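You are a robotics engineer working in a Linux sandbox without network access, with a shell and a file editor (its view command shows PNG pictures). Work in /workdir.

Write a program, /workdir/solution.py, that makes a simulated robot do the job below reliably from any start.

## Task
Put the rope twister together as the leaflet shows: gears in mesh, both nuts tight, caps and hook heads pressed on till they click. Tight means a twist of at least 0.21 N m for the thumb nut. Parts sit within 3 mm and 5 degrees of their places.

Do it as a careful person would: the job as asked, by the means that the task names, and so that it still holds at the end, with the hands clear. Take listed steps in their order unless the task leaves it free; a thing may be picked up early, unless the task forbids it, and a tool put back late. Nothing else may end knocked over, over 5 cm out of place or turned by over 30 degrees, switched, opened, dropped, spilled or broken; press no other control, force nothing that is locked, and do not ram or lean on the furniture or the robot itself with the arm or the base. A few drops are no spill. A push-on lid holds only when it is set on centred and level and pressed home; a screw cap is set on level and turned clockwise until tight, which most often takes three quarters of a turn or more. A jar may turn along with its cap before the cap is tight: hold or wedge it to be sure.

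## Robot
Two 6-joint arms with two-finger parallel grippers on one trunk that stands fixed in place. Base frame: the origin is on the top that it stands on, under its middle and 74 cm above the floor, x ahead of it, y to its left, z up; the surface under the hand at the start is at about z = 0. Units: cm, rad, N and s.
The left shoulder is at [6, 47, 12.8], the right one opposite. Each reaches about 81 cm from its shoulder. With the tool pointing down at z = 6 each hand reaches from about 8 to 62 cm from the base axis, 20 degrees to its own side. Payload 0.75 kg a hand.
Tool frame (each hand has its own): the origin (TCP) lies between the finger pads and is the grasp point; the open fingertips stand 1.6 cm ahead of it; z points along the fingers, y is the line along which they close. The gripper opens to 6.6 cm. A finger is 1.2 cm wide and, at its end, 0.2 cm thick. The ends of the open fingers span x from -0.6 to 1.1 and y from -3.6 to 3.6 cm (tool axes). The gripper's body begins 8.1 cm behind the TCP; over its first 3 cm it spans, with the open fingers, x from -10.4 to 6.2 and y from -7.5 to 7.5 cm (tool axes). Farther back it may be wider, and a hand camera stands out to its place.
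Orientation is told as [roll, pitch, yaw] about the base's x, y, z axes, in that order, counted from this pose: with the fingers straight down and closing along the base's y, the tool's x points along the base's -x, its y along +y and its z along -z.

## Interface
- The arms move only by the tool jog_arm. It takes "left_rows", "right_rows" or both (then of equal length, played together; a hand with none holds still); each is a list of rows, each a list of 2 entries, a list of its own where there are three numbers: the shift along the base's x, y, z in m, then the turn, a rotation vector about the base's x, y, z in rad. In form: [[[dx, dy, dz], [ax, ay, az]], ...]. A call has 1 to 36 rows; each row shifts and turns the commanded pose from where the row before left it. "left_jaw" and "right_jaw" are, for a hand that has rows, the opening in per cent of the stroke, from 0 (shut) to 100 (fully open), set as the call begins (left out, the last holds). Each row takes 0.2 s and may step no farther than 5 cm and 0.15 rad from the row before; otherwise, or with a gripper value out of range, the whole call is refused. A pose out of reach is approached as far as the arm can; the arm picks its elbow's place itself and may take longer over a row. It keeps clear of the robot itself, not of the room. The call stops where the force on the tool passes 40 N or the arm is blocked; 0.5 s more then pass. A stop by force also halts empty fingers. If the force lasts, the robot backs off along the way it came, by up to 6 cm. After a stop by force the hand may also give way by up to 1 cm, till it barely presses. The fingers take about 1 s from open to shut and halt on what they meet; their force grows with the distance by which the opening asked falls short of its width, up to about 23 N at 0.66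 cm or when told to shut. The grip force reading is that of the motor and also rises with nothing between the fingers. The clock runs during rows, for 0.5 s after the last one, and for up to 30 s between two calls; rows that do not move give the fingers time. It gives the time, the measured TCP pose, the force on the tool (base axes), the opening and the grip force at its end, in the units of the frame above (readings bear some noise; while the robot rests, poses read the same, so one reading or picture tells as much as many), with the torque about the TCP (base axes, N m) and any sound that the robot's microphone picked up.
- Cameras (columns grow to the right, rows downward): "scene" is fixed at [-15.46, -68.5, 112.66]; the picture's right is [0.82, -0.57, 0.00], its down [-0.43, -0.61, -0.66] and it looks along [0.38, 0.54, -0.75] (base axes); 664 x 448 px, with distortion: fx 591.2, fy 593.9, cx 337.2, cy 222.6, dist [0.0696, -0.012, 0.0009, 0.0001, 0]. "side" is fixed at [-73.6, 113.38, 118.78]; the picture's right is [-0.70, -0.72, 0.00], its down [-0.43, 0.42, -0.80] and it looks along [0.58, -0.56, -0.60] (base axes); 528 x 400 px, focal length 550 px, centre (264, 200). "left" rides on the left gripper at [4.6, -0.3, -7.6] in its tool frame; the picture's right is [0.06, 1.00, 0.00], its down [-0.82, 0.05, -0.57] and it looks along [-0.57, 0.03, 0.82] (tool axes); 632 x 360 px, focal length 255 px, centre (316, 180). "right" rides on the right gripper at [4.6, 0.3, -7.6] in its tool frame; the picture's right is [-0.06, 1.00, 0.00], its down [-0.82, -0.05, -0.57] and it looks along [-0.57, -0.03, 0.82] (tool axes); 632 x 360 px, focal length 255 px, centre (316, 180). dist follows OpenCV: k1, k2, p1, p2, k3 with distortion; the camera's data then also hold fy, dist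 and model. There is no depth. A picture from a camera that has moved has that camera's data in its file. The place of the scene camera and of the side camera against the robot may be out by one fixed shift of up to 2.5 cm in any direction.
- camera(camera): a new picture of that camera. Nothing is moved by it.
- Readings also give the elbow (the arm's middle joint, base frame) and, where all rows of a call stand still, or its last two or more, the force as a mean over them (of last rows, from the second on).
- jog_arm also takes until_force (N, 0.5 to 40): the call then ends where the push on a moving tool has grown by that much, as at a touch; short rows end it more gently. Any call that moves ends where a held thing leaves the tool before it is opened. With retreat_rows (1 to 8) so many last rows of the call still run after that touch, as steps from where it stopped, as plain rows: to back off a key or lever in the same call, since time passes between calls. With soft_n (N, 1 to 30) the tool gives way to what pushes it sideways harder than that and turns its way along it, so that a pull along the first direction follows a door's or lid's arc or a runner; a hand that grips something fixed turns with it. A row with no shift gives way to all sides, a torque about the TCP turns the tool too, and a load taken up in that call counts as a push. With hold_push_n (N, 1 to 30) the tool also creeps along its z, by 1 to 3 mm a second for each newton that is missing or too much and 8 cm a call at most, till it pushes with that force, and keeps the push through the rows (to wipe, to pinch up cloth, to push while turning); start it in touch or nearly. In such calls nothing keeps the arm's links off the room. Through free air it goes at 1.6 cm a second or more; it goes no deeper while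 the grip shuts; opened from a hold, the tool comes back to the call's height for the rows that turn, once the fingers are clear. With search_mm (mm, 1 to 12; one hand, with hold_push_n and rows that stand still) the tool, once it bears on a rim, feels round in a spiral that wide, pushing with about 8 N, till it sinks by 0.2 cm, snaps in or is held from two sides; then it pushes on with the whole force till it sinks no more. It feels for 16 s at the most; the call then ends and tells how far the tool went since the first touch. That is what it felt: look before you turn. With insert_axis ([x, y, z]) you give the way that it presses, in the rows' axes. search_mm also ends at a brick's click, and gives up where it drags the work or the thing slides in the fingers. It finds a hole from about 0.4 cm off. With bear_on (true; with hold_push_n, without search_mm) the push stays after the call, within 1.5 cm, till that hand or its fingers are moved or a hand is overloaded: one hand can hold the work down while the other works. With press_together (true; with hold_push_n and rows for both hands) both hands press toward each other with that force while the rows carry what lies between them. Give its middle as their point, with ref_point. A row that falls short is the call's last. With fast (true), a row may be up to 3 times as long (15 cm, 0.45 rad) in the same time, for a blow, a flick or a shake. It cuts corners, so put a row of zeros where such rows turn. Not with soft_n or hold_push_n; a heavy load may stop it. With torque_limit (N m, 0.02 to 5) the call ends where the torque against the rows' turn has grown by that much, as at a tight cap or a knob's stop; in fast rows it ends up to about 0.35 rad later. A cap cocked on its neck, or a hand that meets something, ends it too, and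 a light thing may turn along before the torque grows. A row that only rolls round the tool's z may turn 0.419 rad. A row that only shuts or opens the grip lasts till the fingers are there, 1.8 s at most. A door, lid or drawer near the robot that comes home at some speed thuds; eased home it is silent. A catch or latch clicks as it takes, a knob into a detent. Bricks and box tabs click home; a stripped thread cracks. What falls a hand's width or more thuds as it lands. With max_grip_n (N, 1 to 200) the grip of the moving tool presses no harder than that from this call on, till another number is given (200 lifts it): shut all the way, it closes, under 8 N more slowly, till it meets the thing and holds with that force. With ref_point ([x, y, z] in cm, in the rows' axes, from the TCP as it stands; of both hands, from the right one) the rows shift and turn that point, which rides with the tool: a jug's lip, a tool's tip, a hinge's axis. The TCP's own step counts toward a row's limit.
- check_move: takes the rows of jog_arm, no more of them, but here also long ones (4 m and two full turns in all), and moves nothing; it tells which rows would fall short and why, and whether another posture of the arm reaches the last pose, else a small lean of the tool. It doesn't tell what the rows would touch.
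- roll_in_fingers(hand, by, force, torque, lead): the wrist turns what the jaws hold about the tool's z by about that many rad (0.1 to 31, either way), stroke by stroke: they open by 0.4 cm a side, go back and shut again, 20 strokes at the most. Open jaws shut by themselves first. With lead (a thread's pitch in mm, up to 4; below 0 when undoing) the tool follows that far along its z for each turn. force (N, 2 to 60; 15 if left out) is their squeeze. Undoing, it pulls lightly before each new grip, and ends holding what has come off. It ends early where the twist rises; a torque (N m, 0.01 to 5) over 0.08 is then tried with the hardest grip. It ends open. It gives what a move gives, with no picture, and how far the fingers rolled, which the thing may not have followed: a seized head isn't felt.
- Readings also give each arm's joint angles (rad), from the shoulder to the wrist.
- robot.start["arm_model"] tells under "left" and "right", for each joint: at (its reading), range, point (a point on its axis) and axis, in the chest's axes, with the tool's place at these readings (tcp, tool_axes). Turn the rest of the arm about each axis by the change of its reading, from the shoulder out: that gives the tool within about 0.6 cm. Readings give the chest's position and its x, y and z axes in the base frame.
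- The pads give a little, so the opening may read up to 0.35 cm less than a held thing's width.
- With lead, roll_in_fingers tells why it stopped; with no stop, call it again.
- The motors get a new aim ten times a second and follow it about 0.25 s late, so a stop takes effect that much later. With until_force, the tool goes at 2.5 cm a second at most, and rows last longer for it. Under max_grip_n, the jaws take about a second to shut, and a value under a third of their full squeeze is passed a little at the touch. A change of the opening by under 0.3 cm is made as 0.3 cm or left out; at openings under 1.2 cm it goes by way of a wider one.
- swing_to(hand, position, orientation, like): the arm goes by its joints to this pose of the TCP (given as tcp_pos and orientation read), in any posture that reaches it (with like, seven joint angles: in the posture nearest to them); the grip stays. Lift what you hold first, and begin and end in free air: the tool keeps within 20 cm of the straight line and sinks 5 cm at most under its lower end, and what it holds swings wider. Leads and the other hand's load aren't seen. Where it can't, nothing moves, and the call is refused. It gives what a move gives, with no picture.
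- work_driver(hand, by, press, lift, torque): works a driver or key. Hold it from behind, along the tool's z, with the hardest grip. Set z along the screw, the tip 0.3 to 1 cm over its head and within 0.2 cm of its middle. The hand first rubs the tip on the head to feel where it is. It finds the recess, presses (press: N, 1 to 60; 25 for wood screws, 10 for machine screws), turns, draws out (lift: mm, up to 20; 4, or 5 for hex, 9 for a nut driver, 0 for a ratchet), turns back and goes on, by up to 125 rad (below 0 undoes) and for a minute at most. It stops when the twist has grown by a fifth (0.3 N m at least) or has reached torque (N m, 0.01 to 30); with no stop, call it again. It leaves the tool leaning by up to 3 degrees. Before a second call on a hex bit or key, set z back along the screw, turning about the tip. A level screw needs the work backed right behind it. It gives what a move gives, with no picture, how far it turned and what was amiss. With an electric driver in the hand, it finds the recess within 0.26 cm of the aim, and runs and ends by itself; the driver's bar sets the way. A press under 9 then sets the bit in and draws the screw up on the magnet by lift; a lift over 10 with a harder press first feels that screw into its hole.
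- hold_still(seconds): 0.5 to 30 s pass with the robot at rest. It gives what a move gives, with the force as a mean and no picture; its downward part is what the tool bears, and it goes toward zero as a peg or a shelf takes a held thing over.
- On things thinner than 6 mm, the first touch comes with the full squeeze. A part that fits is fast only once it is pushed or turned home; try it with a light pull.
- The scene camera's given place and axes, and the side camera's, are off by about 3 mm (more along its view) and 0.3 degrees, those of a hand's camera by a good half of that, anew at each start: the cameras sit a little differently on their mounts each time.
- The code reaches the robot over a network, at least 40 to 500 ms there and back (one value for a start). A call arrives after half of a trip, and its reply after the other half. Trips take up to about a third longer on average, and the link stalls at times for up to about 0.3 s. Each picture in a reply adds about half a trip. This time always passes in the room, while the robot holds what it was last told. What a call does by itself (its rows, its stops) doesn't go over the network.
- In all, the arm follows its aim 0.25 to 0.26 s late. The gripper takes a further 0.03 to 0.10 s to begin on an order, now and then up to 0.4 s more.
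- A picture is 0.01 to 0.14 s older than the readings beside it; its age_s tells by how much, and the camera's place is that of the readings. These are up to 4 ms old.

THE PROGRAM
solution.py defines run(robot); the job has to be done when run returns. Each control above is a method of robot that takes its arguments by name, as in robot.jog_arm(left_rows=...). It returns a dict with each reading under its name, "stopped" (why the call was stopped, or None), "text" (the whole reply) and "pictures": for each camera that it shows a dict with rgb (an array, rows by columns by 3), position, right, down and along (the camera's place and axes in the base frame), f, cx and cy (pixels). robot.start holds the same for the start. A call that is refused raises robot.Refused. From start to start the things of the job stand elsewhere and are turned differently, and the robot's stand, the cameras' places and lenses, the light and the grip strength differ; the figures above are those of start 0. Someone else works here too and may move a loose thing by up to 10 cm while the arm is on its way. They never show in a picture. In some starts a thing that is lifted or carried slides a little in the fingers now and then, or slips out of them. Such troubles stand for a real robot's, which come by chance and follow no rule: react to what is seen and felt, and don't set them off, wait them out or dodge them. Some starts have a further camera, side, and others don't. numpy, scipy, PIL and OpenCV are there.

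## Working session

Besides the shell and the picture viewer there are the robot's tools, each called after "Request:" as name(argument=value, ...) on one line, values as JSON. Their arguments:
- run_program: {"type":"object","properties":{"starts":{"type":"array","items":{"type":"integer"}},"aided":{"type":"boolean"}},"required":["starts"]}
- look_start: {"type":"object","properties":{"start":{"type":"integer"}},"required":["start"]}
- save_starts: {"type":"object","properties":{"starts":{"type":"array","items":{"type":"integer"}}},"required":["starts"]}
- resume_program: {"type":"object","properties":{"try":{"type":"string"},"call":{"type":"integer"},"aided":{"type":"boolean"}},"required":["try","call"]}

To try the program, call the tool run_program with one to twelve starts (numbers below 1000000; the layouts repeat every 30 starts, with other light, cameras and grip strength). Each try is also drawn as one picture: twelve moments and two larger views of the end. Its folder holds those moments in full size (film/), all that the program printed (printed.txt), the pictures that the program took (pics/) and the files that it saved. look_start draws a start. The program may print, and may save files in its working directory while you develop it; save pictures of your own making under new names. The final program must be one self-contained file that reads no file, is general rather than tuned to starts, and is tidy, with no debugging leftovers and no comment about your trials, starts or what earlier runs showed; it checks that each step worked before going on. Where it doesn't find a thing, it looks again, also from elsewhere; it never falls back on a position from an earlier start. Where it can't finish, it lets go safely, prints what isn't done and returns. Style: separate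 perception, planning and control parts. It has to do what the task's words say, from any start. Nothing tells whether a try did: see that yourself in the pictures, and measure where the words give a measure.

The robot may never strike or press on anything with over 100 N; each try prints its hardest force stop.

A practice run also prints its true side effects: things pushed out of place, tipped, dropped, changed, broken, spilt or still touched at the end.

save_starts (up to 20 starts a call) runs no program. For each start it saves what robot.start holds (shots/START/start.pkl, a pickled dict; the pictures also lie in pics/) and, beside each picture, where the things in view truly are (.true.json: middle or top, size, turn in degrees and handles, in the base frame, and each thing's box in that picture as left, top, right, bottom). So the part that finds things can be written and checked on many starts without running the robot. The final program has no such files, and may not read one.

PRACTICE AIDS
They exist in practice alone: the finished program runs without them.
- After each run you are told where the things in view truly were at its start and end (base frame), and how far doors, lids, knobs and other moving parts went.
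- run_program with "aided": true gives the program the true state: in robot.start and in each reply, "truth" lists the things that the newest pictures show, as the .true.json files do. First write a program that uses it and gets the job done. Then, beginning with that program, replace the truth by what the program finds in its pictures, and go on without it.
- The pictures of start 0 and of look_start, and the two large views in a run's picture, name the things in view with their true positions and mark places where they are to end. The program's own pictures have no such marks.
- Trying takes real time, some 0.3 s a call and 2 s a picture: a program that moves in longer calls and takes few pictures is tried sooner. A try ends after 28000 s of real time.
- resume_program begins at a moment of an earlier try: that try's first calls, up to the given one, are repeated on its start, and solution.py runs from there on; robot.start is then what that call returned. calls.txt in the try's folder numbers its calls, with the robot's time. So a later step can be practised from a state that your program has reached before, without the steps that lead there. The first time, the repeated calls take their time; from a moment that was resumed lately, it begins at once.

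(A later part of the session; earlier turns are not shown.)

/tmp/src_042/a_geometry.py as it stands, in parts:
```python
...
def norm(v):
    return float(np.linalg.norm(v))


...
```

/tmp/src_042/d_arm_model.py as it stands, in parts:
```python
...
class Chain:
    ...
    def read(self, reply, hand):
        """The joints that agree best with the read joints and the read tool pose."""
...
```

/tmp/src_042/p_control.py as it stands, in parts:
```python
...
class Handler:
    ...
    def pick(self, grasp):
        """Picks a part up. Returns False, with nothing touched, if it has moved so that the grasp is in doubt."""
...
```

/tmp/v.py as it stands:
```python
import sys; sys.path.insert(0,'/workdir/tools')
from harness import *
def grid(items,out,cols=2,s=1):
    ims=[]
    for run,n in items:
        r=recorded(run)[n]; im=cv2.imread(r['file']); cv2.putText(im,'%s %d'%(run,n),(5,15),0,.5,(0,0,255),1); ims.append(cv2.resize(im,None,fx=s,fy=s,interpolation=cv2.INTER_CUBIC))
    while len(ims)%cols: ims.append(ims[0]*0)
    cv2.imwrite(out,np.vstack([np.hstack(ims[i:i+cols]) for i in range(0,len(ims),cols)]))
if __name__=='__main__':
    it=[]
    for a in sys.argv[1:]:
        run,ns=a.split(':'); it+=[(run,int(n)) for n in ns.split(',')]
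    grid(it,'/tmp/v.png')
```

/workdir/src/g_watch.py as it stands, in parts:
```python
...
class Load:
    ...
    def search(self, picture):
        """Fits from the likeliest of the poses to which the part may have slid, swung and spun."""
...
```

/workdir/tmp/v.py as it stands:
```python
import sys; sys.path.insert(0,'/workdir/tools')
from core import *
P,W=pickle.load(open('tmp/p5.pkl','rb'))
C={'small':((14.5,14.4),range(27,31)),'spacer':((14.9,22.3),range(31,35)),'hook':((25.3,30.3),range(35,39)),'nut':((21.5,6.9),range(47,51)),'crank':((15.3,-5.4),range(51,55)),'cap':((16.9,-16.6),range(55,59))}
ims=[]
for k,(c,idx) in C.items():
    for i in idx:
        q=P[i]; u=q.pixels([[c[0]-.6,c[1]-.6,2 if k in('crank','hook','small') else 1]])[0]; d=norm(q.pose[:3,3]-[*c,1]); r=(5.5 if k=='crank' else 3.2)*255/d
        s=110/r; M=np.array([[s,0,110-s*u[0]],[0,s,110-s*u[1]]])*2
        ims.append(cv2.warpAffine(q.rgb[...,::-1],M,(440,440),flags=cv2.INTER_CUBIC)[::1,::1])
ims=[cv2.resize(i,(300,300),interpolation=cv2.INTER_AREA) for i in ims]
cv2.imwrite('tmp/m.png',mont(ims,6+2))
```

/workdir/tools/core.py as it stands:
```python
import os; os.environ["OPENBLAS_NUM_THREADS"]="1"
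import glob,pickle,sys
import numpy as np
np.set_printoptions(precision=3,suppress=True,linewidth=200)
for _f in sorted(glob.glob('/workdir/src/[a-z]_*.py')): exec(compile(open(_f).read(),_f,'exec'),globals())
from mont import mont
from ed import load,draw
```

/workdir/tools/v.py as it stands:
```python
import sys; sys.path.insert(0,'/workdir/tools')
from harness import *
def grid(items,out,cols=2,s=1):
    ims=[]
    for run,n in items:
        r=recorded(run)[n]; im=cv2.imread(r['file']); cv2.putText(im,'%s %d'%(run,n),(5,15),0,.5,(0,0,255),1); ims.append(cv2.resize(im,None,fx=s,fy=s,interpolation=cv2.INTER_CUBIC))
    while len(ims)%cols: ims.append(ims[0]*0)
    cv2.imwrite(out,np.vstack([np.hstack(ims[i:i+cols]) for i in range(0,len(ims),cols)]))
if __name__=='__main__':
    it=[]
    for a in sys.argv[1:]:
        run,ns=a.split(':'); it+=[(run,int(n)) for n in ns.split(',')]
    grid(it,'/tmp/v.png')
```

View /tmp/v.png

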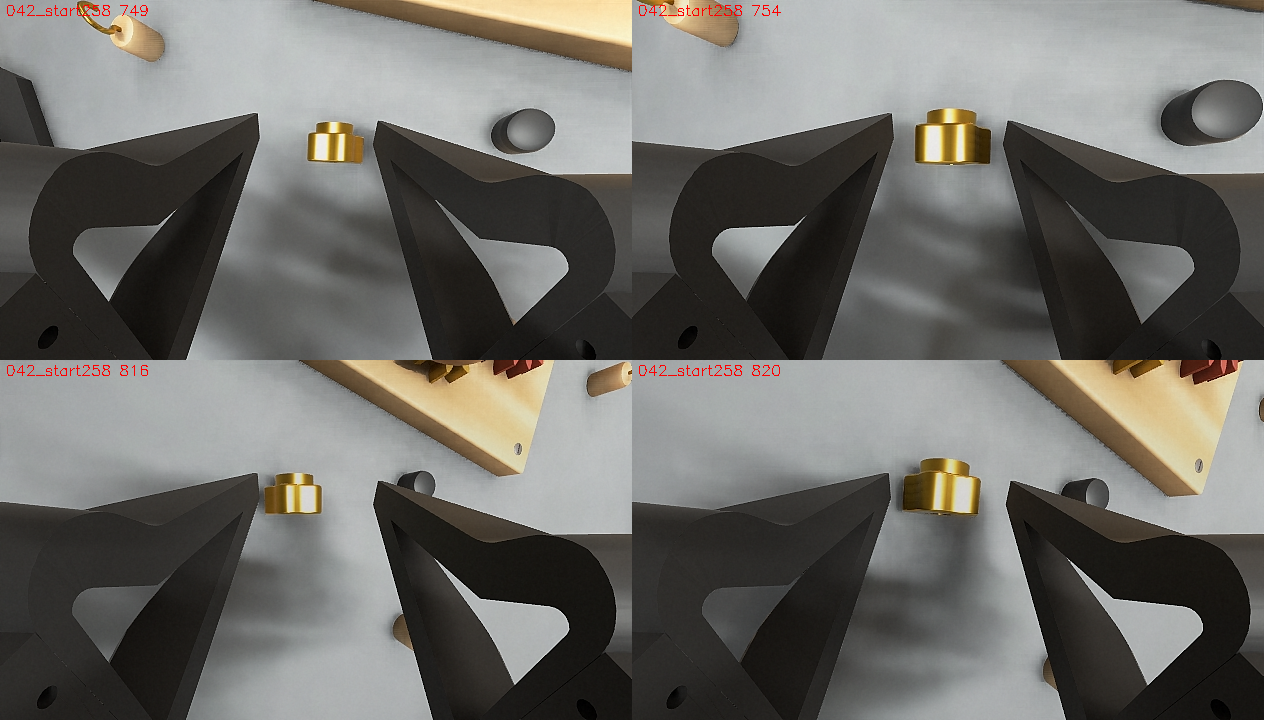

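```bash
cd /workdir && cat > /tmp/desc.py <<'E'
import glob,re,numpy as np
rows=[];dr={}
for f in sorted(glob.glob('runs/0[34][0-9]_*/log.txt')):
    L=open(f).read().split('\n'); pick=None; lined=None
    for i,l in enumerate(L):
        if l.startswith('PICK'): pick=l
        if l.startswith('INSPECT'): pick=None
        if l.startswith('   descended'):
            F=[]; j=i-1
            while L[j].startswith('#') and len(F)<2:
                m=re.search(r'jog_ . (\d+) .*F \[(.*?)\]',L[j]); F.append((int(m[1]),[float(v) for v in m[2].split(',')])); j-=1
            nxt=' | '.join(x[:60] for x in L[i+1:i+6] if x.startswith('!!'))
            g=[x for x in L[i+1:i+6] if "_jaw': 0.0" in x]
            Fg=re.search(r'F \[(.*?)\]',g[0])[1] if g else ''
            rows.append((F[0][1][2],f[5:-8],i,(pick or 'screw')[5:22],F[1][1][2] if len(F)>1 else None,l[13:45],Fg,nxt))
        if l.startswith('  lined'): lined=np.array(re.search(r'\) \((.*?)\|',l)[1].split(),float)
        if l.startswith('LOWER') and 'True' in l:
            e=np.array(re.search(r'\((.*?)\|',l)[1].split(),float); dr.setdefault(l[6:16],[]).append(np.hypot(*(e-lined)[:2]))
z=np.array([r[0] for r in rows]); print(len(z),np.percentile(z,[5,50,90,97,99]))
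for r in sorted(rows)[-22:]: print(r)
for k,v in dr.items(): print(k,len(v),np.round(np.sort(v)[-6:],1),np.median(v).round(1))
E
python3 /tmp/desc.py
```

```text
1942 [2.4 3.4 4.3 4.7 5. ]
(5.0, '035_start102', 1616, '', None, '(-0.8 1.4 -0.3|8 -5 4) 0.67', '2.1, -0.2, 8.1', '')
(5.0, '035_start102', 1878, 'hook head left [1', None, '(-0.7 -0.4 -0.0|-0 -5 -9) 0.50', '0.7, -1.9, 6.2', '')
(5.0, '037_start153', 1713, 'hook head left [2', None, '(-0.7 1.4 1.2|-0 1 -8) 0.38', '-0.5, -1.2, 6.5', '')
(5.0, '037_start159', 497, 'spacer left [29.8', None, '(-0.5 -0.4 -0.9|5 1 4) 0.54', '-0.5, 0.5, 5.6', '')
(5.1, '035_start102', 953, 'spacer left [19.6', None, '(0.1 1.8 0.6|-6 -1 3) 0.50', '1.0, 0.6, 7.7', '')
(5.1, '035_start103', 2334, 'hook head left [9', None, '(-0.4 -0.7 -0.0|1 -4 -3) 0.30', '1.2, -0.5, 4.5', '')
(5.1, '036_start121', 81, 'centre gear left ', None, '(0.5 1.0 -0.6|16 -5 -8) 0.31', '0.6, -0.5, 7.6', '')
(5.1, '037_start153', 85, 'centre gear left ', None, '(-0.0 0.1 -0.5|3 3 -8) 0.30', '-1.1, -0.5, 11.9', '')
(5.1, '037_start159', 591, 'horseshoe plate l', None, '(0.3 -0.4 0.9|-0 -3 -10) 0.35', '1.0, -1.0, 7.0', '')
(5.2, '042_start250', 328, 'spacer left [13.2', None, '(-0.1 0.4 0.2|1 -0 3) 0.39', '-0.3, 0.7, 9.2', '')
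(5.3, '030_start27', 84, 'centre gear left ', None, '(0.4 0.3 0.3|-0 -2 -3) 0.31', '0.6, 0.3, 7.0', '')
(5.4, '036_start121', 957, 'hook head left [1', None, '(-1.5 0.3 0.5|3 -2 -3) 0.50', '0.9, -2.3, 6.6', '')
(5.4, '037_start153', 339, 'spacer left [13.7', None, '(-0.6 -0.8 -0.1|6 2 1) 0.29', '1.3, 0.5, 12.1', '')
(5.6, '037_start153', 534, '', None, '(1.3 0.8 -0.3|7 -1 -3) 0.66', '-2.7, 0.6, 2.7', '')
(5.8, '040_start173', 43, 'small gear right ', None, '(-1.2 -1.3 1.3|-7 -0 -3) 0.87', '-2.5, -2.7, 4.1', '')
(9.0, '037_start153', 825, 'thumb nut right [', None, '(2.4 1.4 10.4|9 -22 3) 0.91', '', '!! TROUBLE the fingers did not get round the thumb nut')
(11.9, '037_start170', 928, 'thumb nut left [3', 8.1, '(-1.4 -0.1 1.7|-4 -0 4) 0.67', '3.1, 4.2, 12.6', '')
(19.2, '035_start100', 504, 'hook head left [1', 14.8, '(3.1 -2.9 3.8|-26 -11 9) 0.56', '', '!! TROUBLE the fingers did not get round the hook head')
(20.0, '037_start153', 1002, 'thumb nut left [1', 12.6, '(-0.3 -0.6 3.1|0 -6 -2) 0.63', '-5.9, -1.3, 15.0', '')
(20.3, '042_start258', 1088, 'thumb nut left [2', 14.2, '(0.8 -0.4 2.5|-6 -12 -5) 0.64', '', '!! TROUBLE the fingers did not get round the thumb nut')
(25.7, '042_start258', 1165, 'thumb nut left [2', 13.1, '(-0.3 -1.7 3.2|0 -11 -6) 0.47', '0.5, -0.4, 0.9', '!! TROUBLE the fingers did not close on the thumb nut')
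(27.2, '037_start170', 1017, 'thumb nut left [3', 21.3, '(-1.9 -2.6 2.3|-9 -5 -10) 0.43', '-6.8, -1.7, 11.7', '')
centre gea 59 [1.2 1.3 1.3 1.3 1.4 1.5] 0.6
small gear 178 [1.6 1.6 1.7 1.8 1.9 4.6] 0.6
crank gear 53 [1.1 1.1 1.2 1.2 1.4 1.6] 0.6
spacer Tru 102 [1.4 1.4 1.5 1.5 1.6 1.8] 0.8
horseshoe  49 [0.9 0.9 1.  1.1 1.1 1.3] 0.6
thumb nut  94 [1.2 1.2 1.5 1.6 1.6 2.1] 0.6
axle cap T 90 [1.  1.1 1.1 1.2 1.3 2. ] 0.5
hook head  135 [1.  1.1 1.2 1.3 1.4 1.6] 0.5
```

```bash
cd /workdir && cat > /tmp/nd.py <<'E'
import glob,re,numpy as np
out=[]
for f in sorted(glob.glob('runs/0[34][0-9]_*/log.txt')):
    L=open(f).read().split('\n')
    for i,l in enumerate(L):
        if l.startswith('LOWER thumb nut True'):
            P=lambda s:np.array(re.search(r'-> \[(.*?)\]',s)[1].split(','),float)
            F=lambda s:np.array(re.search(r'F \[(.*?)\]',s)[1].split(','),float)
            a=[x for x in L[i-8:i-1] if x.startswith('#')][-1]; b=L[i-1]; c=L[i+1]
            out.append((round(np.hypot(*(P(c)-P(a))[:2]),2),np.round(P(b)-P(a),2).tolist(),np.round(P(c)-P(b),2).tolist(),F(b).tolist(),F(c).tolist(),f[5:-8]))
for o in sorted(out)[-12:]: print(o)
print(np.median([o[0] for o in out]))
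E
python3 /tmp/nd.py; grep -n "LOWER.*False" -B6 -A12 runs/042_start261/log.txt | cut -c1-150 | head -70
```

```text
(np.float64(0.2), [0.06, 0.01, -0.72], [0.12, 0.08, -0.41], [0.6, 0.4, 14.3], [5.2, -3.2, 12.3], '037_start153')
(np.float64(0.2), [0.06, 0.02, -0.73], [0.14, -0.05, -0.27], [2.9, -1.0, 13.8], [4.4, -3.5, 12.8], '042_start263')
(np.float64(0.21), [-0.03, -0.01, -0.84], [-0.15, -0.1, -0.37], [-0.9, 1.3, 17.0], [0.8, -4.4, 9.7], '037_start170')
(np.float64(0.21), [0.06, 0.0, -0.8], [0.13, -0.1, -0.29], [2.0, -0.1, 12.5], [4.6, -4.1, 10.3], '037_start159')
(np.float64(0.22), [-0.03, 0.02, -0.68], [0.15, 0.17, -0.6], [-0.8, 1.0, 16.3], [4.7, -3.5, 7.8], '035_start102')
(np.float64(0.25), [-0.04, 0.05, -0.7], [0.21, 0.14, -0.4], [-1.6, 0.5, 15.7], [2.6, -0.4, 13.6], '042_start265')
(np.float64(0.27), [0.02, 0.01, -0.87], [0.21, 0.14, -0.43], [1.5, -0.8, 10.6], [5.3, -2.3, 7.6], '036_start146')
(np.float64(0.27), [0.04, -0.01, -0.81], [0.12, 0.23, -0.74], [2.1, -0.8, 12.5], [5.3, -0.9, 9.1], '033_start44')
(np.float64(0.28), [-0.02, -0.01, -0.89], [0.24, 0.19, -0.4], [3.0, -1.4, 13.1], [5.3, -2.0, 10.6], '042_start269')
(np.float64(0.29), [0.05, -0.05, -0.85], [0.24, 0.04, -0.46], [2.3, -0.4, 11.6], [6.3, -5.1, 6.5], '042_start263')
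(np.float64(0.37), [0.01, 0.0, -0.74], [0.35, 0.1, -0.61], [-0.4, 0.0, 15.3], [7.1, -5.3, 9.0], '037_start168')
(np.float64(0.51), [-0.02, -0.22, -0.71], [-0.1, -0.28, -0.12], [-0.1, -0.7, 12.1], [2.0, -5.8, 15.2], '042_start258')
0.09
1148-# 742 t1261 jog_ l 12 [ 0.01 -0.09  0.05]  -> [30.18, 12.26, 8.14] F [1.5, -2.0, 3.2] op 1.87  
1149-   miss (0.1 -0.8 -0.1|-2 -2 6) 0.71
1150-  sight l (0.0 -0.0 0.0|0 -0 0)
1151-  follow True 1.27 (0.2 0.0 -0.5|2 -2 -0) [30.82 12.95 6.36] yaw -30 tilt 0.3 
1152-  lined (0, 0) (-0.1 -0.7 0.3|-4 -3 6)
1153-# 744 t1263 jog_ l 5 [-0.    0.04 -1.56]  -> [30.47, 12.06, 7.57] F [2.6, -1.7, 15.4] op 1.91  
1154:LOWER hook head False h 0.71 (2.9 -3.1 12.6|-18 -23 6)
1155-# 745 t1264 jog_ l 3 [ 0.2  -0.28  0.99]  -> [30.48, 12.06, 7.56] F [-1.1, 3.5, 5.4] op 1.87  
1156-# 746 t1265 jog_ l 3 [ 0.33 -0.34  3.74]  -> [30.44, 12.13, 9.23] F [-0.2, 0.3, -5.0] op 1.87  
1157-# 747 t1268 jog_ l 11 [-0.51  0.61 -2.2 ]  -> [30.24, 12.32, 9.1] F [1.7, -0.8, 3.6] op 1.87  
1158-   miss (0.7 0.1 -0.1|3 -1 -3) 0.72
1159-  sight l (0.0 0.0 -0.0|-0 0 -0)
1160-  follow True 0.84 (2.6 -0.3 -5.7|-6 104 6) [30.61 13.17 7.86] yaw -30 tilt 6.0 
1161-# 749 t1271 jog_ l 12 [ 0.18  0.05 -1.52]  -> [30.39, 12.34, 7.68] F [0.6, -1.7, 3.7] op 1.87  
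1162-   miss (-0.7 -0.2 1.4|-1 -7 -3) 0.68
1163-  sight l (-0.0 0.0 0.0|0 -0 -0)
1164-  follow True 0.97 (0.1 0.1 -0.3|-4 4 4) [30.75 13.01 6.49] yaw -30 tilt 0.5 
1165-# 751 t1274 jog_ l 12 [ 0.09  0.01 -0.15]  -> [30.49, 12.31, 7.58] F [1.4, -2.0, 9.8] op 1.87  
1166-   miss (0.1 -0.4 0.4|1 6 0) 0.68
1167-  sight l (0.0 0.0 -0.0|0 -0 0)
1168-  follow True 0.87 (-0.0 0.0 0.1|-3 6 2) [30.84 12.98 6.37] yaw -30 tilt 0.6 
1169-  lined (0, 0) (0.1 -0.4 0.4|7 9 -1)
1170-# 753 t1276 jog_ l 5 [ 0.    0.04 -1.56]  -> [30.76, 12.18, 6.93] F [0.7, -0.1, 15.9] op 1.91  
1171:LOWER hook head False h 0.62 (2.7 -2.0 11.7|-10 -9 -2)
1172-# 754 t1278 jog_ l 3 [ 0.14 -0.18  0.9 ]  -> [30.76, 12.18, 6.81] F [3.4, -3.2, 10.0] op 1.87  
1173-# 755 t1279 jog_ l 3 [ 0.39 -0.4   3.8 ]  -> [30.75, 12.24, 8.63] F [-0.5, 1.3, -5.0] op 1.87  
1174-# 756 t1282 jog_ l 11 [-0.43  0.56 -2.17]  -> [30.58, 12.41, 8.47] F [0.6, -1.5, 3.9] op 1.87  
1175-   miss (-0.1 0.7 -0.7|2 3 3) 0.69
1176-  sight l (0.0 0.0 0.0|-0 -0 0)
1177-  follow True 0.80 (1.3 1.0 -7.3|-16 622 26) [30.74 13.32 7.95] yaw -31 tilt 35.8 
1178-# 758 t1287 jog_ l 23 [ 0.61  0.84 -1.41]  -> [31.21, 13.12, 7.3] F [-0.7, -0.5, 5.1] op 1.87  
1179-   miss (-2.7 -0.7 1.8|-9 5 -5) 0.50
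1180-  sight l (-0.2 0.1 -0.1|1 0 -1)
1181-  follow True 0.99 (1.4 0.4 -2.0|5 1 11) [30.46 13.09 6.53] yaw -31 tilt 0.3 
1182-# 760 t1291 jog_ l 12 [ 0.48 -0.05 -0.2 ]  -> [31.82, 13.16, 7.2] F [0.1, -0.9, 6.0] op 1.87  
1183-   miss (1.4 0.8 1.1|3 -2 4) 0.51
```

```bash
cd /workdir && sed -n 1118,1215p runs/042_start261/log.txt | cut -c1-150 | grep -v "sight l" ; python3 tools/v.py 042_start261:741,743,748,752,757,761
```

```text
  again True 0.85 [44.54 21.12 -0.10] yaw -0 tilt 0.1 (-0.4 0.3 -1.0|1 -1 -0) 
# 727 t1240 jog_ l 10 [-0.25  0.2  -5.37]  -> [43.92, 20.22, 6.31] F [2.7, -1.1, 3.0] op 3.56  
   miss (-1.3 0.7 -3.9|13 -4 6) 0.80
  again True 0.92 [44.53 21.12 0.01] yaw -0 tilt 0.2 (-0.2 -0.0 1.1|1 -0 0) 
# 729 t1244 jog_ l 12 [ 0.13 -0.09  0.51]  -> [44.1, 20.12, 6.85] F [2.6, -1.0, 3.2] op 3.56  
   miss (0.6 -0.2 0.3|-2 -2 -7) 0.80
# 730 t1246 jog_ l 8 [-0.07  0.08 -4.67]  -> [44.04, 20.21, 2.26] F [2.8, -0.8, 3.3] op 3.56  
   descended (-0.3 0.6 0.9|-0 0 -3) 0.79
  down hook head 0.86
# 732 t1247 jog_ l 1 [0. 0. 0.] {'left_jaw': 0.0} -> [44.02, 20.19, 2.14] F [2.7, -1.5, 7.7] op 1.87  
  pinched (0.2 0.6 -0.1|1 0 0)
  load 25 [0.23 0.01 2.02] bias (-3.6 0.2 2.9|-6 -102 -4)
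# 734 t1249 jog_ l 5 [ 0.41 -0.34  6.49]  -> [43.95, 20.07, 6.38] F [-1.6, 0.4, -4.2] op 1.87  
  follow True 1.31 (3.1 -0.1 -3.0|4 108 6) [44.17 21.05 4.56] yaw -0 tilt 6.5 
# 736 t1252 jog_ l 8 [-14.08  -7.71   3.86]  -> [30.4, 12.14, 11.38] F [5.5, -6.5, 1.2] op 1.87  
  follow True 1.40 (0.1 -0.1 -0.2|3 1 1) [31.06 12.86 9.55] yaw -30 tilt 1.0 
# 738 t1255 jog_ l 10 [-0.08  0.2  -3.22]  -> [30.29, 12.3, 9.41] F [1.0, -1.7, 4.0] op 1.87  
   miss (1.2 -0.3 2.7|-3 3 -0) 0.72
  follow True 1.40 (0.1 0.0 -0.2|-1 -2 -0) [30.94 12.99 7.62] yaw -30 tilt 0.1 
# 740 t1258 jog_ l 11 [-0.12  0.06 -1.29]  -> [30.17, 12.42, 8.1] F [2.5, -1.4, 3.7] op 1.87  
   miss (-0.3 1.0 -0.3|-2 6 -2) 0.71
  follow True 1.24 (-0.1 0.0 0.3|0 1 -0) [30.81 13.11 6.27] yaw -30 tilt 0.4 
# 742 t1261 jog_ l 12 [ 0.01 -0.09  0.05]  -> [30.18, 12.26, 8.14] F [1.5, -2.0, 3.2] op 1.87  
   miss (0.1 -0.8 -0.1|-2 -2 6) 0.71
  follow True 1.27 (0.2 0.0 -0.5|2 -2 -0) [30.82 12.95 6.36] yaw -30 tilt 0.3 
  lined (0, 0) (-0.1 -0.7 0.3|-4 -3 6)
# 744 t1263 jog_ l 5 [-0.    0.04 -1.56]  -> [30.47, 12.06, 7.57] F [2.6, -1.7, 15.4] op 1.91  
LOWER hook head False h 0.71 (2.9 -3.1 12.6|-18 -23 6)
# 745 t1264 jog_ l 3 [ 0.2  -0.28  0.99]  -> [30.48, 12.06, 7.56] F [-1.1, 3.5, 5.4] op 1.87  
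# 746 t1265 jog_ l 3 [ 0.33 -0.34  3.74]  -> [30.44, 12.13, 9.23] F [-0.2, 0.3, -5.0] op 1.87  
# 747 t1268 jog_ l 11 [-0.51  0.61 -2.2 ]  -> [30.24, 12.32, 9.1] F [1.7, -0.8, 3.6] op 1.87  
   miss (0.7 0.1 -0.1|3 -1 -3) 0.72
  follow True 0.84 (2.6 -0.3 -5.7|-6 104 6) [30.61 13.17 7.86] yaw -30 tilt 6.0 
# 749 t1271 jog_ l 12 [ 0.18  0.05 -1.52]  -> [30.39, 12.34, 7.68] F [0.6, -1.7, 3.7] op 1.87  
   miss (-0.7 -0.2 1.4|-1 -7 -3) 0.68
  follow True 0.97 (0.1 0.1 -0.3|-4 4 4) [30.75 13.01 6.49] yaw -30 tilt 0.5 
# 751 t1274 jog_ l 12 [ 0.09  0.01 -0.15]  -> [30.49, 12.31, 7.58] F [1.4, -2.0, 9.8] op 1.87  
   miss (0.1 -0.4 0.4|1 6 0) 0.68
  follow True 0.87 (-0.0 0.0 0.1|-3 6 2) [30.84 12.98 6.37] yaw -30 tilt 0.6 
  lined (0, 0) (0.1 -0.4 0.4|7 9 -1)
# 753 t1276 jog_ l 5 [ 0.    0.04 -1.56]  -> [30.76, 12.18, 6.93] F [0.7, -0.1, 15.9] op 1.91  
LOWER hook head False h 0.62 (2.7 -2.0 11.7|-10 -9 -2)
# 754 t1278 jog_ l 3 [ 0.14 -0.18  0.9 ]  -> [30.76, 12.18, 6.81] F [3.4, -3.2, 10.0] op 1.87  
# 755 t1279 jog_ l 3 [ 0.39 -0.4   3.8 ]  -> [30.75, 12.24, 8.63] F [-0.5, 1.3, -5.0] op 1.87  
# 756 t1282 jog_ l 11 [-0.43  0.56 -2.17]  -> [30.58, 12.41, 8.47] F [0.6, -1.5, 3.9] op 1.87  
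   miss (-0.1 0.7 -0.7|2 3 3) 0.69
  follow True 0.80 (1.3 1.0 -7.3|-16 622 26) [30.74 13.32 7.95] yaw -31 tilt 35.8 
# 758 t1287 jog_ l 23 [ 0.61  0.84 -1.41]  -> [31.21, 13.12, 7.3] F [-0.7, -0.5, 5.1] op 1.87  
   miss (-2.7 -0.7 1.8|-9 5 -5) 0.50
  follow True 0.99 (1.4 0.4 -2.0|5 1 11) [30.46 13.09 6.53] yaw -31 tilt 0.3 
# 760 t1291 jog_ l 12 [ 0.48 -0.05 -0.2 ]  -> [31.82, 13.16, 7.2] F [0.1, -0.9, 6.0] op 1.87  
   miss (1.4 0.8 1.1|3 -2 4) 0.51
  follow True 1.29 (-1.0 -0.2 1.3|-18 33 42) [31.23 13.01 6.44] yaw -31 tilt 3.2 
# 762 t1294 jog_ l 12 [-0.19  0.11 -0.03]  -> [31.62, 13.15, 7.31] F [-2.1, 2.5, 9.3] op 1.87  
   miss (-0.2 -1.0 1.4|-6 -5 -0) 0.49
  follow True 1.09 (0.1 -0.5 -0.9|-7 -37 -11) [30.85 12.92 6.53] yaw -29 tilt 2.5 
# 764 t1297 jog_ l 12 [ 0.06  0.   -0.2 ]  -> [31.69, 13.15, 7.25] F [0.1, 1.6, 11.3] op 1.87  
   miss (-0.1 -0.3 1.4|-5 2 -1) 0.50
  follow True 1.15 (-0.4 0.6 0.4|14 19 1) [31.02 13.02 6.48] yaw -31 tilt 1.3 
  lined (0.12, 0) (2.0 -0.1 1.4|-4 22 -13)
# 766 t1299 jog_ l 5 [ 0.06  0.07 -1.62]  -> [31.93, 13.11, 5.74] F [4.6, -2.6, 7.4] op 1.87  
LOWER hook head True h -0.18 (3.6 -0.4 3.7|-6 21 -12)
# 767 t1300 jog_ l 3 [ 0.21 -0.03  0.15]  -> [31.96, 13.11, 5.67] F [2.7, -3.5, 7.8] op 1.87  
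# 768 t1301 jog_ l 1 [0. 0. 0.] {'left_jaw': 41.21} -> [31.66, 12.83, 5.64] F [-2.7, -3.0, 10.1] op 2.66  
# 769 t1303 jog_ l 6 [ 0.13 -0.78  6.94]  -> [31.63, 12.97, 10.31] F [0.1, 0.7, -4.7] op 2.77  
# 770 t1307 jog_ l 14 [-1.71 -0.45  1.87] {'left_jaw': 100.0} -> [29.97, 12.37, 13.39] F [-5.4, 7.2, -3.6] op 6.55  
# 772 t1310 jog_ l 13 [0.13 0.32 0.  ] {'left_jaw': 100.0} -> [30.1, 12.61, 13.51] F [-5.3, 8.9, -3.1] op 6.55  
# 774 t1318 jog_ l 32 [-0.57  0.03  0.  ] {'left_jaw': 100.0} -> [29.56, 12.78, 13.46] F [-4.5, 6.9, -2.8] op 6.55  
INSPECT hook head none 0.29 
== checkpoint 775 search real 1785 cpu 162
SEARCH
# 776 t1325 jog_ l 28 [-1.73 26.    8.57]  -> [28.26, 38.34, 22.23] F [6.7, -2.6, 2.2] op 6.55  
# 777 t1329 jog_ r 15 [-22.82  28.13   2.92] {'right_jaw': 100.0} -> [5.16, -8.53, 25.53] F [1.2, -7.6, -4.3] op 6.59  
  sight r (0.2 0.0 0.2|0 0 -1)
# 779 t1331 jog_ r 7 [15.56 -1.58 -0.67] {'right_jaw': 100.0} -> [20.58, -9.57, 25.19] F [0.0, 3.4, 4.0] op 6.59  
  sight r (-0.0 0.0 0.0|0 0 0)
# 781 t1333 jog_ r 5 [ 8.27  0.33 -2.43] {'right_jaw': 100.0} -> [28.81, -9.03, 21.51] F [3.6, 8.6, 2.8] op 6.59  
  sight r (-0.1 -0.0 0.0|0 0 0)
```

View /tmp/v.png

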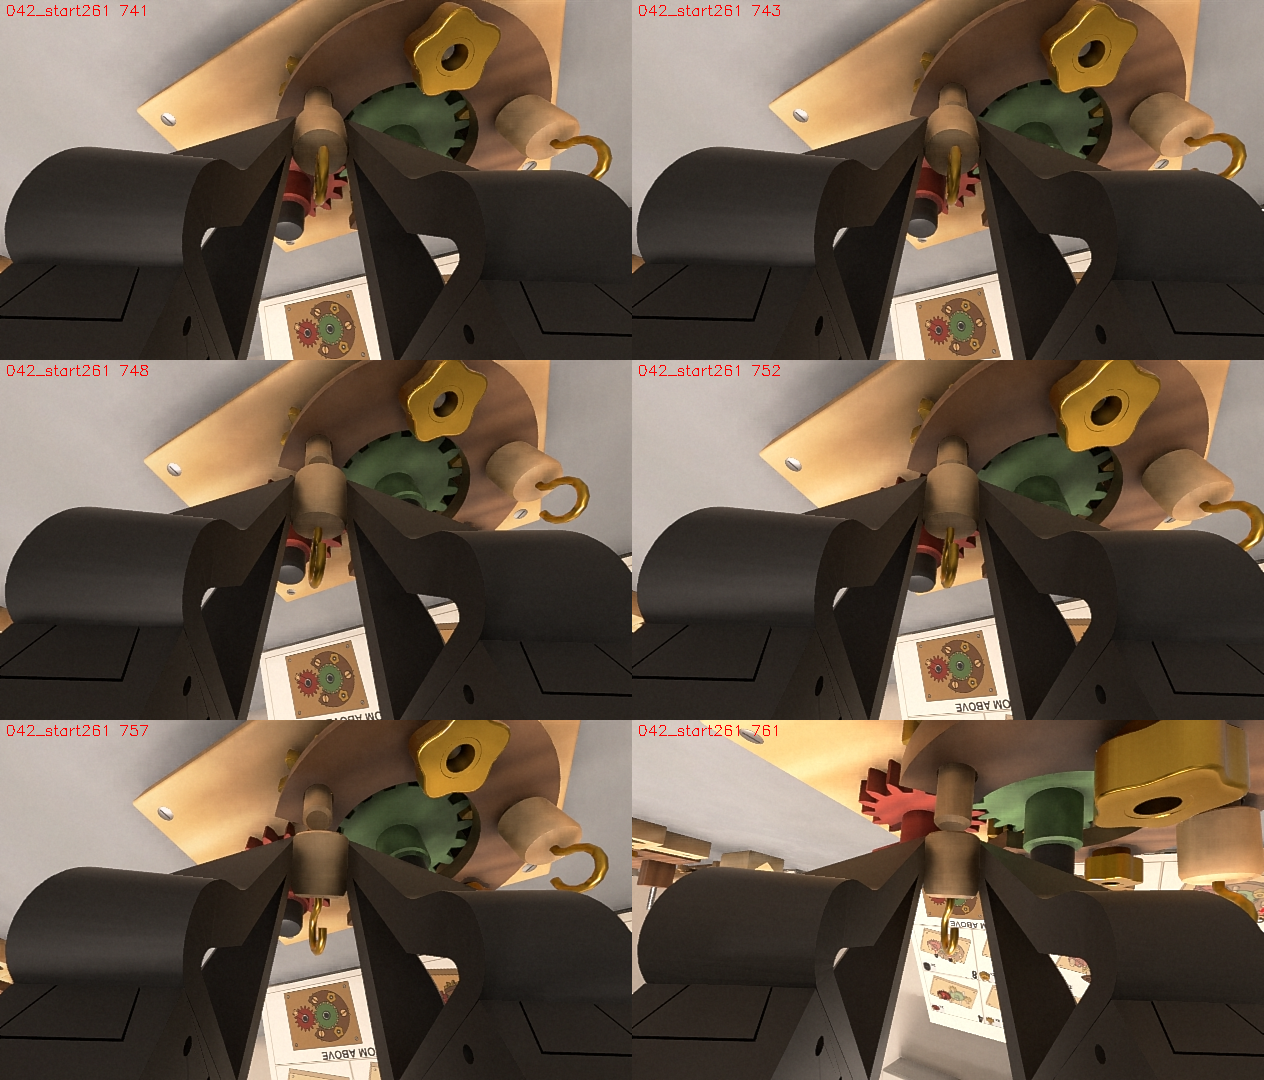

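```bash
cd /workdir && cat src/g_watch.py; cat > /tmp/bias.py <<'E'
import glob,re,numpy as np
D={}
for f in sorted(glob.glob('runs/0[34][0-9]_*/log.txt')):
    if f[5:8] in('030','031','032','033'): continue
    L=open(f).read().split('\n'); pick=None
    for i,l in enumerate(L):
        if l.startswith('PICK'): pick=l
        if l.startswith('  load') and pick and 'tilt 0.0 lean' in pick:
            b=np.array(re.search(r'bias \((.*?)\)',l)[1].replace('|',' ').split(),float)
            fo=next((x for x in L[i+1:i+7] if x.startswith('  follow')),None)
            if not fo: continue
            e=np.array(re.search(r'\((.*?)\)',fo)[1].replace('|',' ').split(),float)
            D.setdefault(pick[5:14],[]).append((np.linalg.norm(b[:3]),np.linalg.norm(b[3:5]),np.linalg.norm(e[:3]),np.linalg.norm(e[3:5]),float(fo.split()[2]),f[5:-8],i,l.split()[1]))
for k,v in D.items():
    a=np.array([x[:5] for x in v]); print(k,len(v),'med',np.median(a,0).round(2),'p95',np.percentile(a,95,axis=0).round(2))
    for x in sorted(v,key=lambda x:-x[2]-x[3]/30)[:4]: print('    ',np.round(x[:5],2).tolist(),x[5:])
E
python3 /tmp/bias.py
```

```text
# ======================================================================================
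# Perception: parts in the fingers and on their pins
# ======================================================================================

def turned_like(kind, placed, other):
    """Of the poses in which a part looks the same, the one that is turned most like another."""
    change = yaw_of(inverse(placed) @ other)
    return placed @ upright(0, 0, 0, change - (wrap(change, kind.period) if kind.period else 0))


def find_again(thing, picture, reach, blockers):
    """Updates the pose of a part that lies about where it lay. Returns whether it is there."""
    yaws = yaw_trials(thing.kind) if reach > 1 else [0.0]
    found = search_near(thing.kind, picture, thing.pose, reach, yaws, blockers)
    if found is None or found[0].support < (0.6 if reach > 1 else 0.5 if thing.stands else 0.35):
        return False
    thing.pose = turned_like(thing.kind, found[1], thing.pose)
    return True


def pinched(thing, tool, picture):
    """The pose of a part that the fingers have just closed on, and so pushed to their middle."""
    kind = thing.kind
    aside = apply(inverse(tool) @ thing.pose, [*kind.grip[:2], kind.end / 2])[1] * tool[:2, 1]
    yaws = yaw_trials(kind) if kind is NUT else [0]
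    guesses = [upright(*-aside) @ thing.pose @ upright(0, 0, 0, yaw) for yaw in yaws]
    fits = [fit_pose(kind, [picture], guess, (0.2, 0.2, 0.03, 0.003, 0.003, 0.06), (6, 4, 3, 2, 1.5, 1.5))
            for guess in guesses]
    return max(fits, key=lambda found: found[0].support)[1]


class Load:
    """A part in the fingers, with its pose in the tool's frame.

    Only changes in how it looks are believed, so that flaws of its model cancel."""

    GIVE = np.array([0.2, 0.03, 0.2, 0.015, 0.06, 0.04])
    CHANCE_EDGES = 8

    def __init__(self, kind, width, held, picture, mount):
        self.kind, self.width, self.pose, self.mount = kind, width, held, mount
        self.amount, self.look = self.fit(picture, held, (6, 4, 3, 2, 1.5, 1.5))

    @property
    def precarious(self):
        """Whether the part has slid so far that the fingertips hold it by its very end."""
        left = self.kind.end - apply(inverse(self.pose), GRIP_CENTRE)[2]
        return tilt_of(-self.pose) < 0.85 and left < 0.42 * (self.kind.end - self.kind.grip[2])

    @staticmethod
    def moved(held, step):
        """A pose after a shift and a turn about the place where the fingers pinch."""
        pinch = upright(*(GRIP_CENTRE - UP * 0.5))
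        return pinch @ nudge(step) @ inverse(pinch) @ held

    def fit(self, picture, held, reaches):
        view = picture, self.kind.shape, lambda x: inverse(self.mount) @ self.moved(held, x), ()
        fit = fit_edges([view], np.zeros(6), self.GIVE, reaches)
        return fit.amount, self.moved(held, fit.x)

    def search(self, picture):
        """Fits from the likeliest of the poses to which the part may have slid, swung and spun."""
        spins, grip = wrap(np.array(yaw_trials(self.kind)), self.kind.period or 1), upright(*self.kind.grip)
        spun = [self.look @ grip @ upright(0, 0, 0, spin) @ inverse(grip) for spin in spins[np.abs(spins) < 0.65]]
        trials = [inverse(self.mount) @ self.moved(held, [0, 0, slide, 0, pivot, 0]) for held in spun
                  for slide in np.arange(-0.4, 1.7, 0.4) for pivot in np.linspace(-0.45, 0.45, 7)]
        return [self.fit(picture, self.mount @ to_camera, (6, 4, 3, 2, 1.5, 1.5))
                for _, to_camera in sweep(picture, self.kind.shape, trials, 14, 2)[:12]]

    def follow(self, picture):
        """Updates the pose from a new picture. Returns whether the part is still to be seen."""
        amount, look = self.fit(picture, self.look, (4, 3, 2, 1.5, 1.5))
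        if amount < 0.72 * self.amount:
            better = [trial for trial in self.search(picture) if trial[0] > 1.15 * amount + self.CHANCE_EDGES]
            amount, look = max(better, default=(amount, look), key=lambda trial: trial[0] * (
                1 - 0.3 * norm(difference(trial[1], self.look) * (0.2, 1, 0.2, 2, 1, 0.5))))
        if amount < 0.68 * self.amount - self.CHANCE_EDGES:
            return False
        self.pose, self.look = look @ inverse(self.look) @ self.pose, look
        return True


def follow_turn(gear, picture, load, bench):
    """Updates the yaw of a fitted gear."""
    def blockers(view):
        return bench.blockers(view, gear) + [(load.kind.shape, inverse(load.mount) @ load.pose)]
    fits = [fit_pose(gear.kind, [picture], gear.pose @ upright(0, 0, 0, share * gear.kind.period),
                     (0.03, 0.03, 0.03, 0.003, 0.003, 0.05), (3, 2, 1.5), blockers) for share in (0, -0.25, 0.25, 0.5)]
    fit, seen = max(fits, key=lambda found: found[0].support)
    if fit.support > 0.6 and fit.amount > 25:
        gear.pose = upright(*gear.pose[:3, 3], yaw_of(seen))


def sees_from_above(arm, kind, placed):
    """Whether a hand is close above a part's grip, where its camera has the part in view."""
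    x, y, z = apply(inverse(arm.tool), apply(placed, [0, 0, kind.grip[2]]))
    return np.hypot(x, y) < 1 + norm(kind.grip[:2]) and 5 < z < 12 and arm.opening > kind.width - 0.6


def find_on_pin(kind, picture, lowest, span, blockers):
    """The pose of a part that sits on a pin, up to span above its lowest place there, or None."""
    trials = [inverse(picture.pose) @ raised(lowest, height) @ upright(0, 0, 0, yaw)
              for height in np.arange(0, span + 0.3, 0.3) for yaw in yaw_trials(kind)]
    fits = []
    for _, to_camera in sweep(picture, kind.shape, trials, 2, 1, blockers(picture))[:4]:
        seen = picture.pose @ to_camera
        guess = upright(*lowest[:2, 3], seen[2, 3], yaw_of(seen))
        fits.append(fit_pose(kind, [picture], guess, (0.02, 0.02, 0.3, 0.01, 0.01, 0.1), (3, 2, 1.5, 1.5), blockers))
    fit, seen = max(fits, key=lambda found: found[0].support, default=(None, None))
    return seen if fit is not None and fit.support > 0.55 else None


def shows_on_pin(kind, pictures, lowest, span, blockers):
    return sum(find_on_pin(kind, picture, lowest, span, blockers) is not None for picture in pictures) >= 2


def knocked_gears(pictures, bench):
    """The small gears that are no longer on their short pins; under the horseshoe plate they cannot leave them."""
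    if any(thing.kind is HORSESHOE for thing in bench.fitted):
        return []
    return [gear for gear in bench.fitted if gear.kind is SMALL_GEAR
            and not shows_on_pin(SMALL_GEAR, pictures, gear.pose, 0, lambda picture: bench.blockers(picture, gear))]


def loop_yaw(picture, head):
    """The yaw of the loop on a hook head that stands at a pose."""
    trials = [inverse(picture.pose) @ head @ upright(0, 0, 0, yaw) for yaw in np.arange(16) * np.pi / 16]
    return yaw_of(picture.pose @ sweep(picture, Wire(), trials, 3)[0][1])
centre ge 37 med [0.   1.   0.2  2.24 1.01] p95 [0.1  1.41 0.43 5.52 1.06]
     [0.1, 1.41, 0.65, 7.07, 1.1] ('036_start134', 91, '213')
     [0.0, 1.41, 0.42, 3.16, 1.05] ('042_start251', 89, '234')
     [0.1, 1.41, 0.45, 2.24, 0.96] ('037_start157', 194, '260')
     [0.0, 1.0, 0.36, 4.0, 1.01] ('042_start260', 92, '240')
small gea 201 med [0.2  2.24 0.54 4.24 0.99] p95 [ 0.61  7.21  1.58 15.    1.07]
     [0.0, 2.83, 1.57, 60.17, 0.95] ('036_start133', 288, '130')
     [0.41, 4.0, 2.16, 9.85, 1.04] ('037_start170', 253, '127')
     [0.3, 4.47, 2.03, 12.17, 0.99] ('036_start137', 134, '121')
     [0.2, 4.47, 2.07, 9.85, 1.09] ('037_start170', 165, '114')
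crank gea 47 med [0.   1.   0.1  2.24 1.01] p95 [0.   1.41 0.22 6.04 1.04]
     [0.0, 0.0, 7.83, 260.12, 1.01] ('037_start154', 461, '305')
     [0.32, 4.12, 0.37, 5.39, 1.03] ('036_start134', 326, '165')
     [0.0, 1.0, 0.22, 6.32, 1.05] ('036_start134', 446, '278')
     [0.0, 1.41, 0.2, 7.0, 1.01] ('036_start136', 333, '293')
spacer le 78 med [0.23 9.22 0.41 7.45 0.94] p95 [ 1.13 45.45  1.9  78.38  1.13]
     [2.87, 143.06, 3.9, 40.79, 1.01] ('042_start264', 438, '42')
     [1.0, 18.03, 3.49, 48.04, 0.77] ('035_start101', 1019, '45')
     [0.14, 5.0, 1.73, 85.09, 0.87] ('037_start170', 445, '49')
     [0.1, 3.16, 1.44, 80.1, 0.76] ('037_start159', 503, '47')
horseshoe 34 med [0.   1.   0.1  2.24 0.99] p95 [0.   3.32 0.22 7.72 1.11]
     [0.0, 1.41, 0.32, 11.05, 1.04] ('036_start122', 492, '154')
     [0.0, 2.83, 0.17, 8.54, 1.04] ('042_start250', 448, '121')
     [0.0, 1.0, 0.35, 2.24, 0.97] ('037_start159', 595, '139')
     [0.0, 1.0, 0.1, 7.28, 0.96] ('042_start261', 459, '111')
thumb nut 120 med [ 0.39 21.3   0.39 11.18  1.02] p95 [ 0.9  45.24  1.37 46.48  1.09]
     [1.43, 59.48, 1.81, 66.31, 1.07] ('042_start251', 768, '99')
     [0.59, 27.17, 0.64, 81.01, 0.91] ('036_start135', 497, '96')
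     [0.44, 11.18, 1.53, 35.0, 0.99] ('035_start103', 1824, '91')
     [0.35, 41.4, 1.1, 46.32, 1.08] ('042_start261', 530, '79')
axle cap  106 med [0.2  5.1  0.32 3.61 1.13] p95 [ 1.06 13.89  0.85 16.25  1.72]
     [2.16, 101.0, 2.15, 83.05, 1.84] ('036_start146', 994, '14')
     [3.93, 141.13, 0.7, 34.18, 1.12] ('042_start251', 1006, '23')
     [0.3, 31.26, 0.76, 27.0, 1.27] ('036_start134', 1159, '23')
     [0.61, 16.28, 0.95, 16.16, 1.56] ('036_start125', 978, '20')
hook head 120 med [0.41 7.45 0.2  3.61 1.04] p95 [ 0.96 14.42  0.58 10.79  1.29]
     [4.63, 102.18, 4.32, 108.07, 1.31] ('042_start261', 1132, '25')
     [1.85, 47.27, 1.35, 58.25, 2.43] ('037_start170', 1850, '12')
     [0.24, 7.07, 1.21, 3.16, 1.03] ('036_start125', 1137, '33')
     [0.32, 2.24, 0.85, 4.47, 1.0] ('036_start133', 1227, '33')
```

```bash
cd /workdir && for c in 042_start251:1006 042_start264:438 036_start146:994 037_start170:1850 042_start251:768 035_start101:1019; do r=${c%:*}; n=${c#*:}; echo "== $c"; sed -n "$n,$((n+45))p" runs/$r/log.txt | awk '/^INSPECT/{print; exit} {print}' | grep -E "pinched|load|follow|LOWER|INSPECT|SETDOWN|lined" | cut -c1-170; done
```

```text
== 042_start251:1006
  pinched (-0.7 -0.1 -0.1|-0 0 0)
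  load 23 [0.37 0.03 2.08] bias (1.0 -0.2 -3.8|6 -141 1)
  follow True 1.12 (-0.0 0.0 -0.7|-12 -32 -16) [23.26 -0.45 4.23] yaw 26 tilt 2.0 
  follow True 1.04 (0.5 0.0 -1.3|-4 -17 -6) [34.30 15.31 10.13] yaw 180 tilt 4.8 
  follow True 0.41 (1.0 -0.3 -3.1|5 4 -6) [34.67 15.82 7.28] yaw -179 tilt 2.3 
  follow True 0.97 (-0.8 0.2 2.7|-3 7 8) [34.41 15.81 6.42] yaw 180 tilt 0.5 
  follow True 0.91 (-0.1 0.0 0.2|-2 -4 -2) [34.33 15.68 6.71] yaw -180 tilt 0.5 
  lined (0, 0) (-0.2 -0.3 0.1|7 4 4)
LOWER axle cap True h -0.20 (-0.1 -0.2 2.0|5 1 4)
INSPECT axle cap h -0.08 tilt 0.5 0.81 
== 042_start264:438
  pinched (0.1 0.4 -0.1|-0 -0 -0)
  load 42 [ 0.25 -0.    1.86] bias (-2.5 0.1 1.4|-4 -143 -5)
  follow True 1.01 (-1.5 0.1 3.6|8 40 20) [15.85 37.39 3.73] yaw -1 tilt 2.6 
SETDOWN [23.00 33.00 0.00] yaw -9 tilt 0.0
  follow True 0.98 (-0.1 -0.1 0.1|8 -2 18) [23.19 32.71 4.42] yaw -10 tilt 1.4 
  pinched (-0.1 0.0 -0.2|0 -1 -0)
  load 44 [0.17 0.01 1.81] bias (-0.2 0.1 0.5|-6 -1 -1)
  follow True 1.13 (0.1 -0.1 -0.8|0 -14 1) [22.72 33.17 4.26] yaw -9 tilt 0.6 
  follow True 1.17 (-0.1 -0.0 0.4|6 13 1) [28.90 17.28 8.48] yaw 0 tilt 0.5 
  follow True 1.03 (-0.2 0.0 0.4|-2 -6 0) [28.82 17.07 6.02] yaw 0 tilt 0.7 
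  follow True 1.08 (0.0 0.0 0.0|2 2 -1) [28.82 17.05 5.68] yaw -0 tilt 0.2 
  lined (0, 0) (0.5 -0.2 0.8|-3 3 -4)
== 036_start146:994
  pinched (-0.2 0.0 -0.1|0 -0 0)
  load 14 [0.28 0.02 1.93] bias (0.5 -0.0 -2.1|-1 -101 -0)
  follow True 1.84 (0.4 -0.2 -2.1|-3 -83 -6) [35.29 1.90 4.57] yaw 1 tilt 5.1 TRUE [34.1, 1.1, 5.3] yaw -3.0 tilt 0
  follow True 1.68 (-0.1 0.0 0.2|-1 4 -1) [35.74 8.34 9.61] yaw 30 tilt 1.0 TRUE [34.6, 7.5, 10.2] yaw 25.0 tilt 5
  follow True 1.56 (0.2 -0.1 -0.2|5 5 5) [35.60 8.84 7.77] yaw 30 tilt 1.2 TRUE [34.5, 8.0, 8.3] yaw 26.0 tilt 5
  follow True 1.52 (0.0 -0.1 -0.1|2 -2 0) [35.64 8.79 6.58] yaw 30 tilt 0.4 TRUE [34.6, 8.0, 7.1] yaw 26.0 tilt 4
  lined (0, 0) (-0.0 0.3 -1.2|-6 4 1)
LOWER axle cap True h -0.09 (-0.1 0.2 3.1|-6 3 -0)
INSPECT axle cap h -0.20 tilt 0.4 0.82 TRUE [34.5, 7.9, 6.1] yaw 25.0 tilt 0
== 037_start170:1850
  pinched (0.3 0.6 0.0|-0 0 0)
  load 12 [ 0.25 -0.04  1.88] bias (-1.6 -0.2 0.9|5 -47 2)
  follow True 2.43 (1.1 0.6 0.5|-12 57 -15) [42.83 14.81 4.23] yaw 1 tilt 3.2 TRUE [43.6, 14.6, 6.3] yaw 21.0 tilt 1
  follow True 2.68 (0.3 0.0 -0.6|-3 2 -0) [29.48 12.04 9.59] yaw -30 tilt 1.1 TRUE [30.2, 11.9, 11.5] yaw -10.0 tilt 2
  follow True 2.70 (-0.0 0.0 -0.1|-1 -1 0) [29.42 12.27 7.76] yaw -30 tilt 0.8 TRUE [30.1, 12.2, 9.7] yaw -10.0 tilt 3
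  follow True 2.62 (-0.0 0.1 0.2|-1 2 -1) [29.27 12.28 6.34] yaw -30 tilt 0.2 TRUE [29.9, 12.2, 8.3] yaw -10.0 tilt 3
  lined (0, 0) (-0.4 0.4 0.1|3 -1 -0)
LOWER hook head True h 0.14 (-0.9 -0.1 6.9|1 -3 -0)
INSPECT hook head h 0.63 tilt 1.3 0.89 TRUE [29.9, 12.2, 7.2] yaw -10.0 tilt 3
== 042_start251:768
  pinched (0.0 -0.3 0.0|0 3 47)
  load 99 [0.11 0.01 2.16] bias (-1.0 -0.2 1.0|27 -53 13)
  follow True 1.07 (1.2 0.4 -1.3|-26 61 10) [48.43 -3.87 4.24] yaw 11 tilt 4.3 
SETDOWN [22.00 7.00 0.00] yaw 55 tilt 0.0
  follow True 0.97 (-0.2 -0.0 0.0|-3 -18 5) [22.21 7.14 5.50] yaw 55 tilt 2.4 
  pinched (-0.9 -0.6 -0.1|-1 5 3)
  load 93 [-0.21  0.    1.88] bias (-0.3 -0.2 0.2|16 -13 12)
  follow True 1.06 (-0.3 0.0 0.1|1 -10 -2) [21.80 6.68 3.83] yaw 55 tilt 1.1 
  follow True 1.03 (0.2 0.2 0.1|-19 19 -4) [29.76 17.80 8.51] yaw -135 tilt 2.9 
  follow True 1.05 (-0.3 0.0 -0.0|2 -26 -3) [29.84 18.45 5.92] yaw -135 tilt 3.9 
  follow True 1.04 (0.2 0.1 -0.0|-6 13 -1) [29.84 18.11 5.57] yaw -135 tilt 0.7 
== 035_start101:1019
  pinched (0.3 0.2 -0.2|-0 0 0)
  load 45 [0.04 0.01 2.12] bias (-0.6 0.0 0.8|1 -18 4)
  follow True 0.77 (-1.6 0.1 3.1|-2 -48 -0) [7.60 34.13 4.04] yaw 1 tilt 2.7 TRUE [8.1, 33.8, 4.9] yaw 70.0 tilt 1
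SETDOWN [17.00 27.00 0.00] yaw 14 tilt 0.0
  follow True 0.73 (0.2 0.2 1.3|-2 65 1) [16.82 26.70 4.18] yaw 14 tilt 2.9 TRUE [17.2, 26.1, 5.2] yaw 83.0 tilt 2
```

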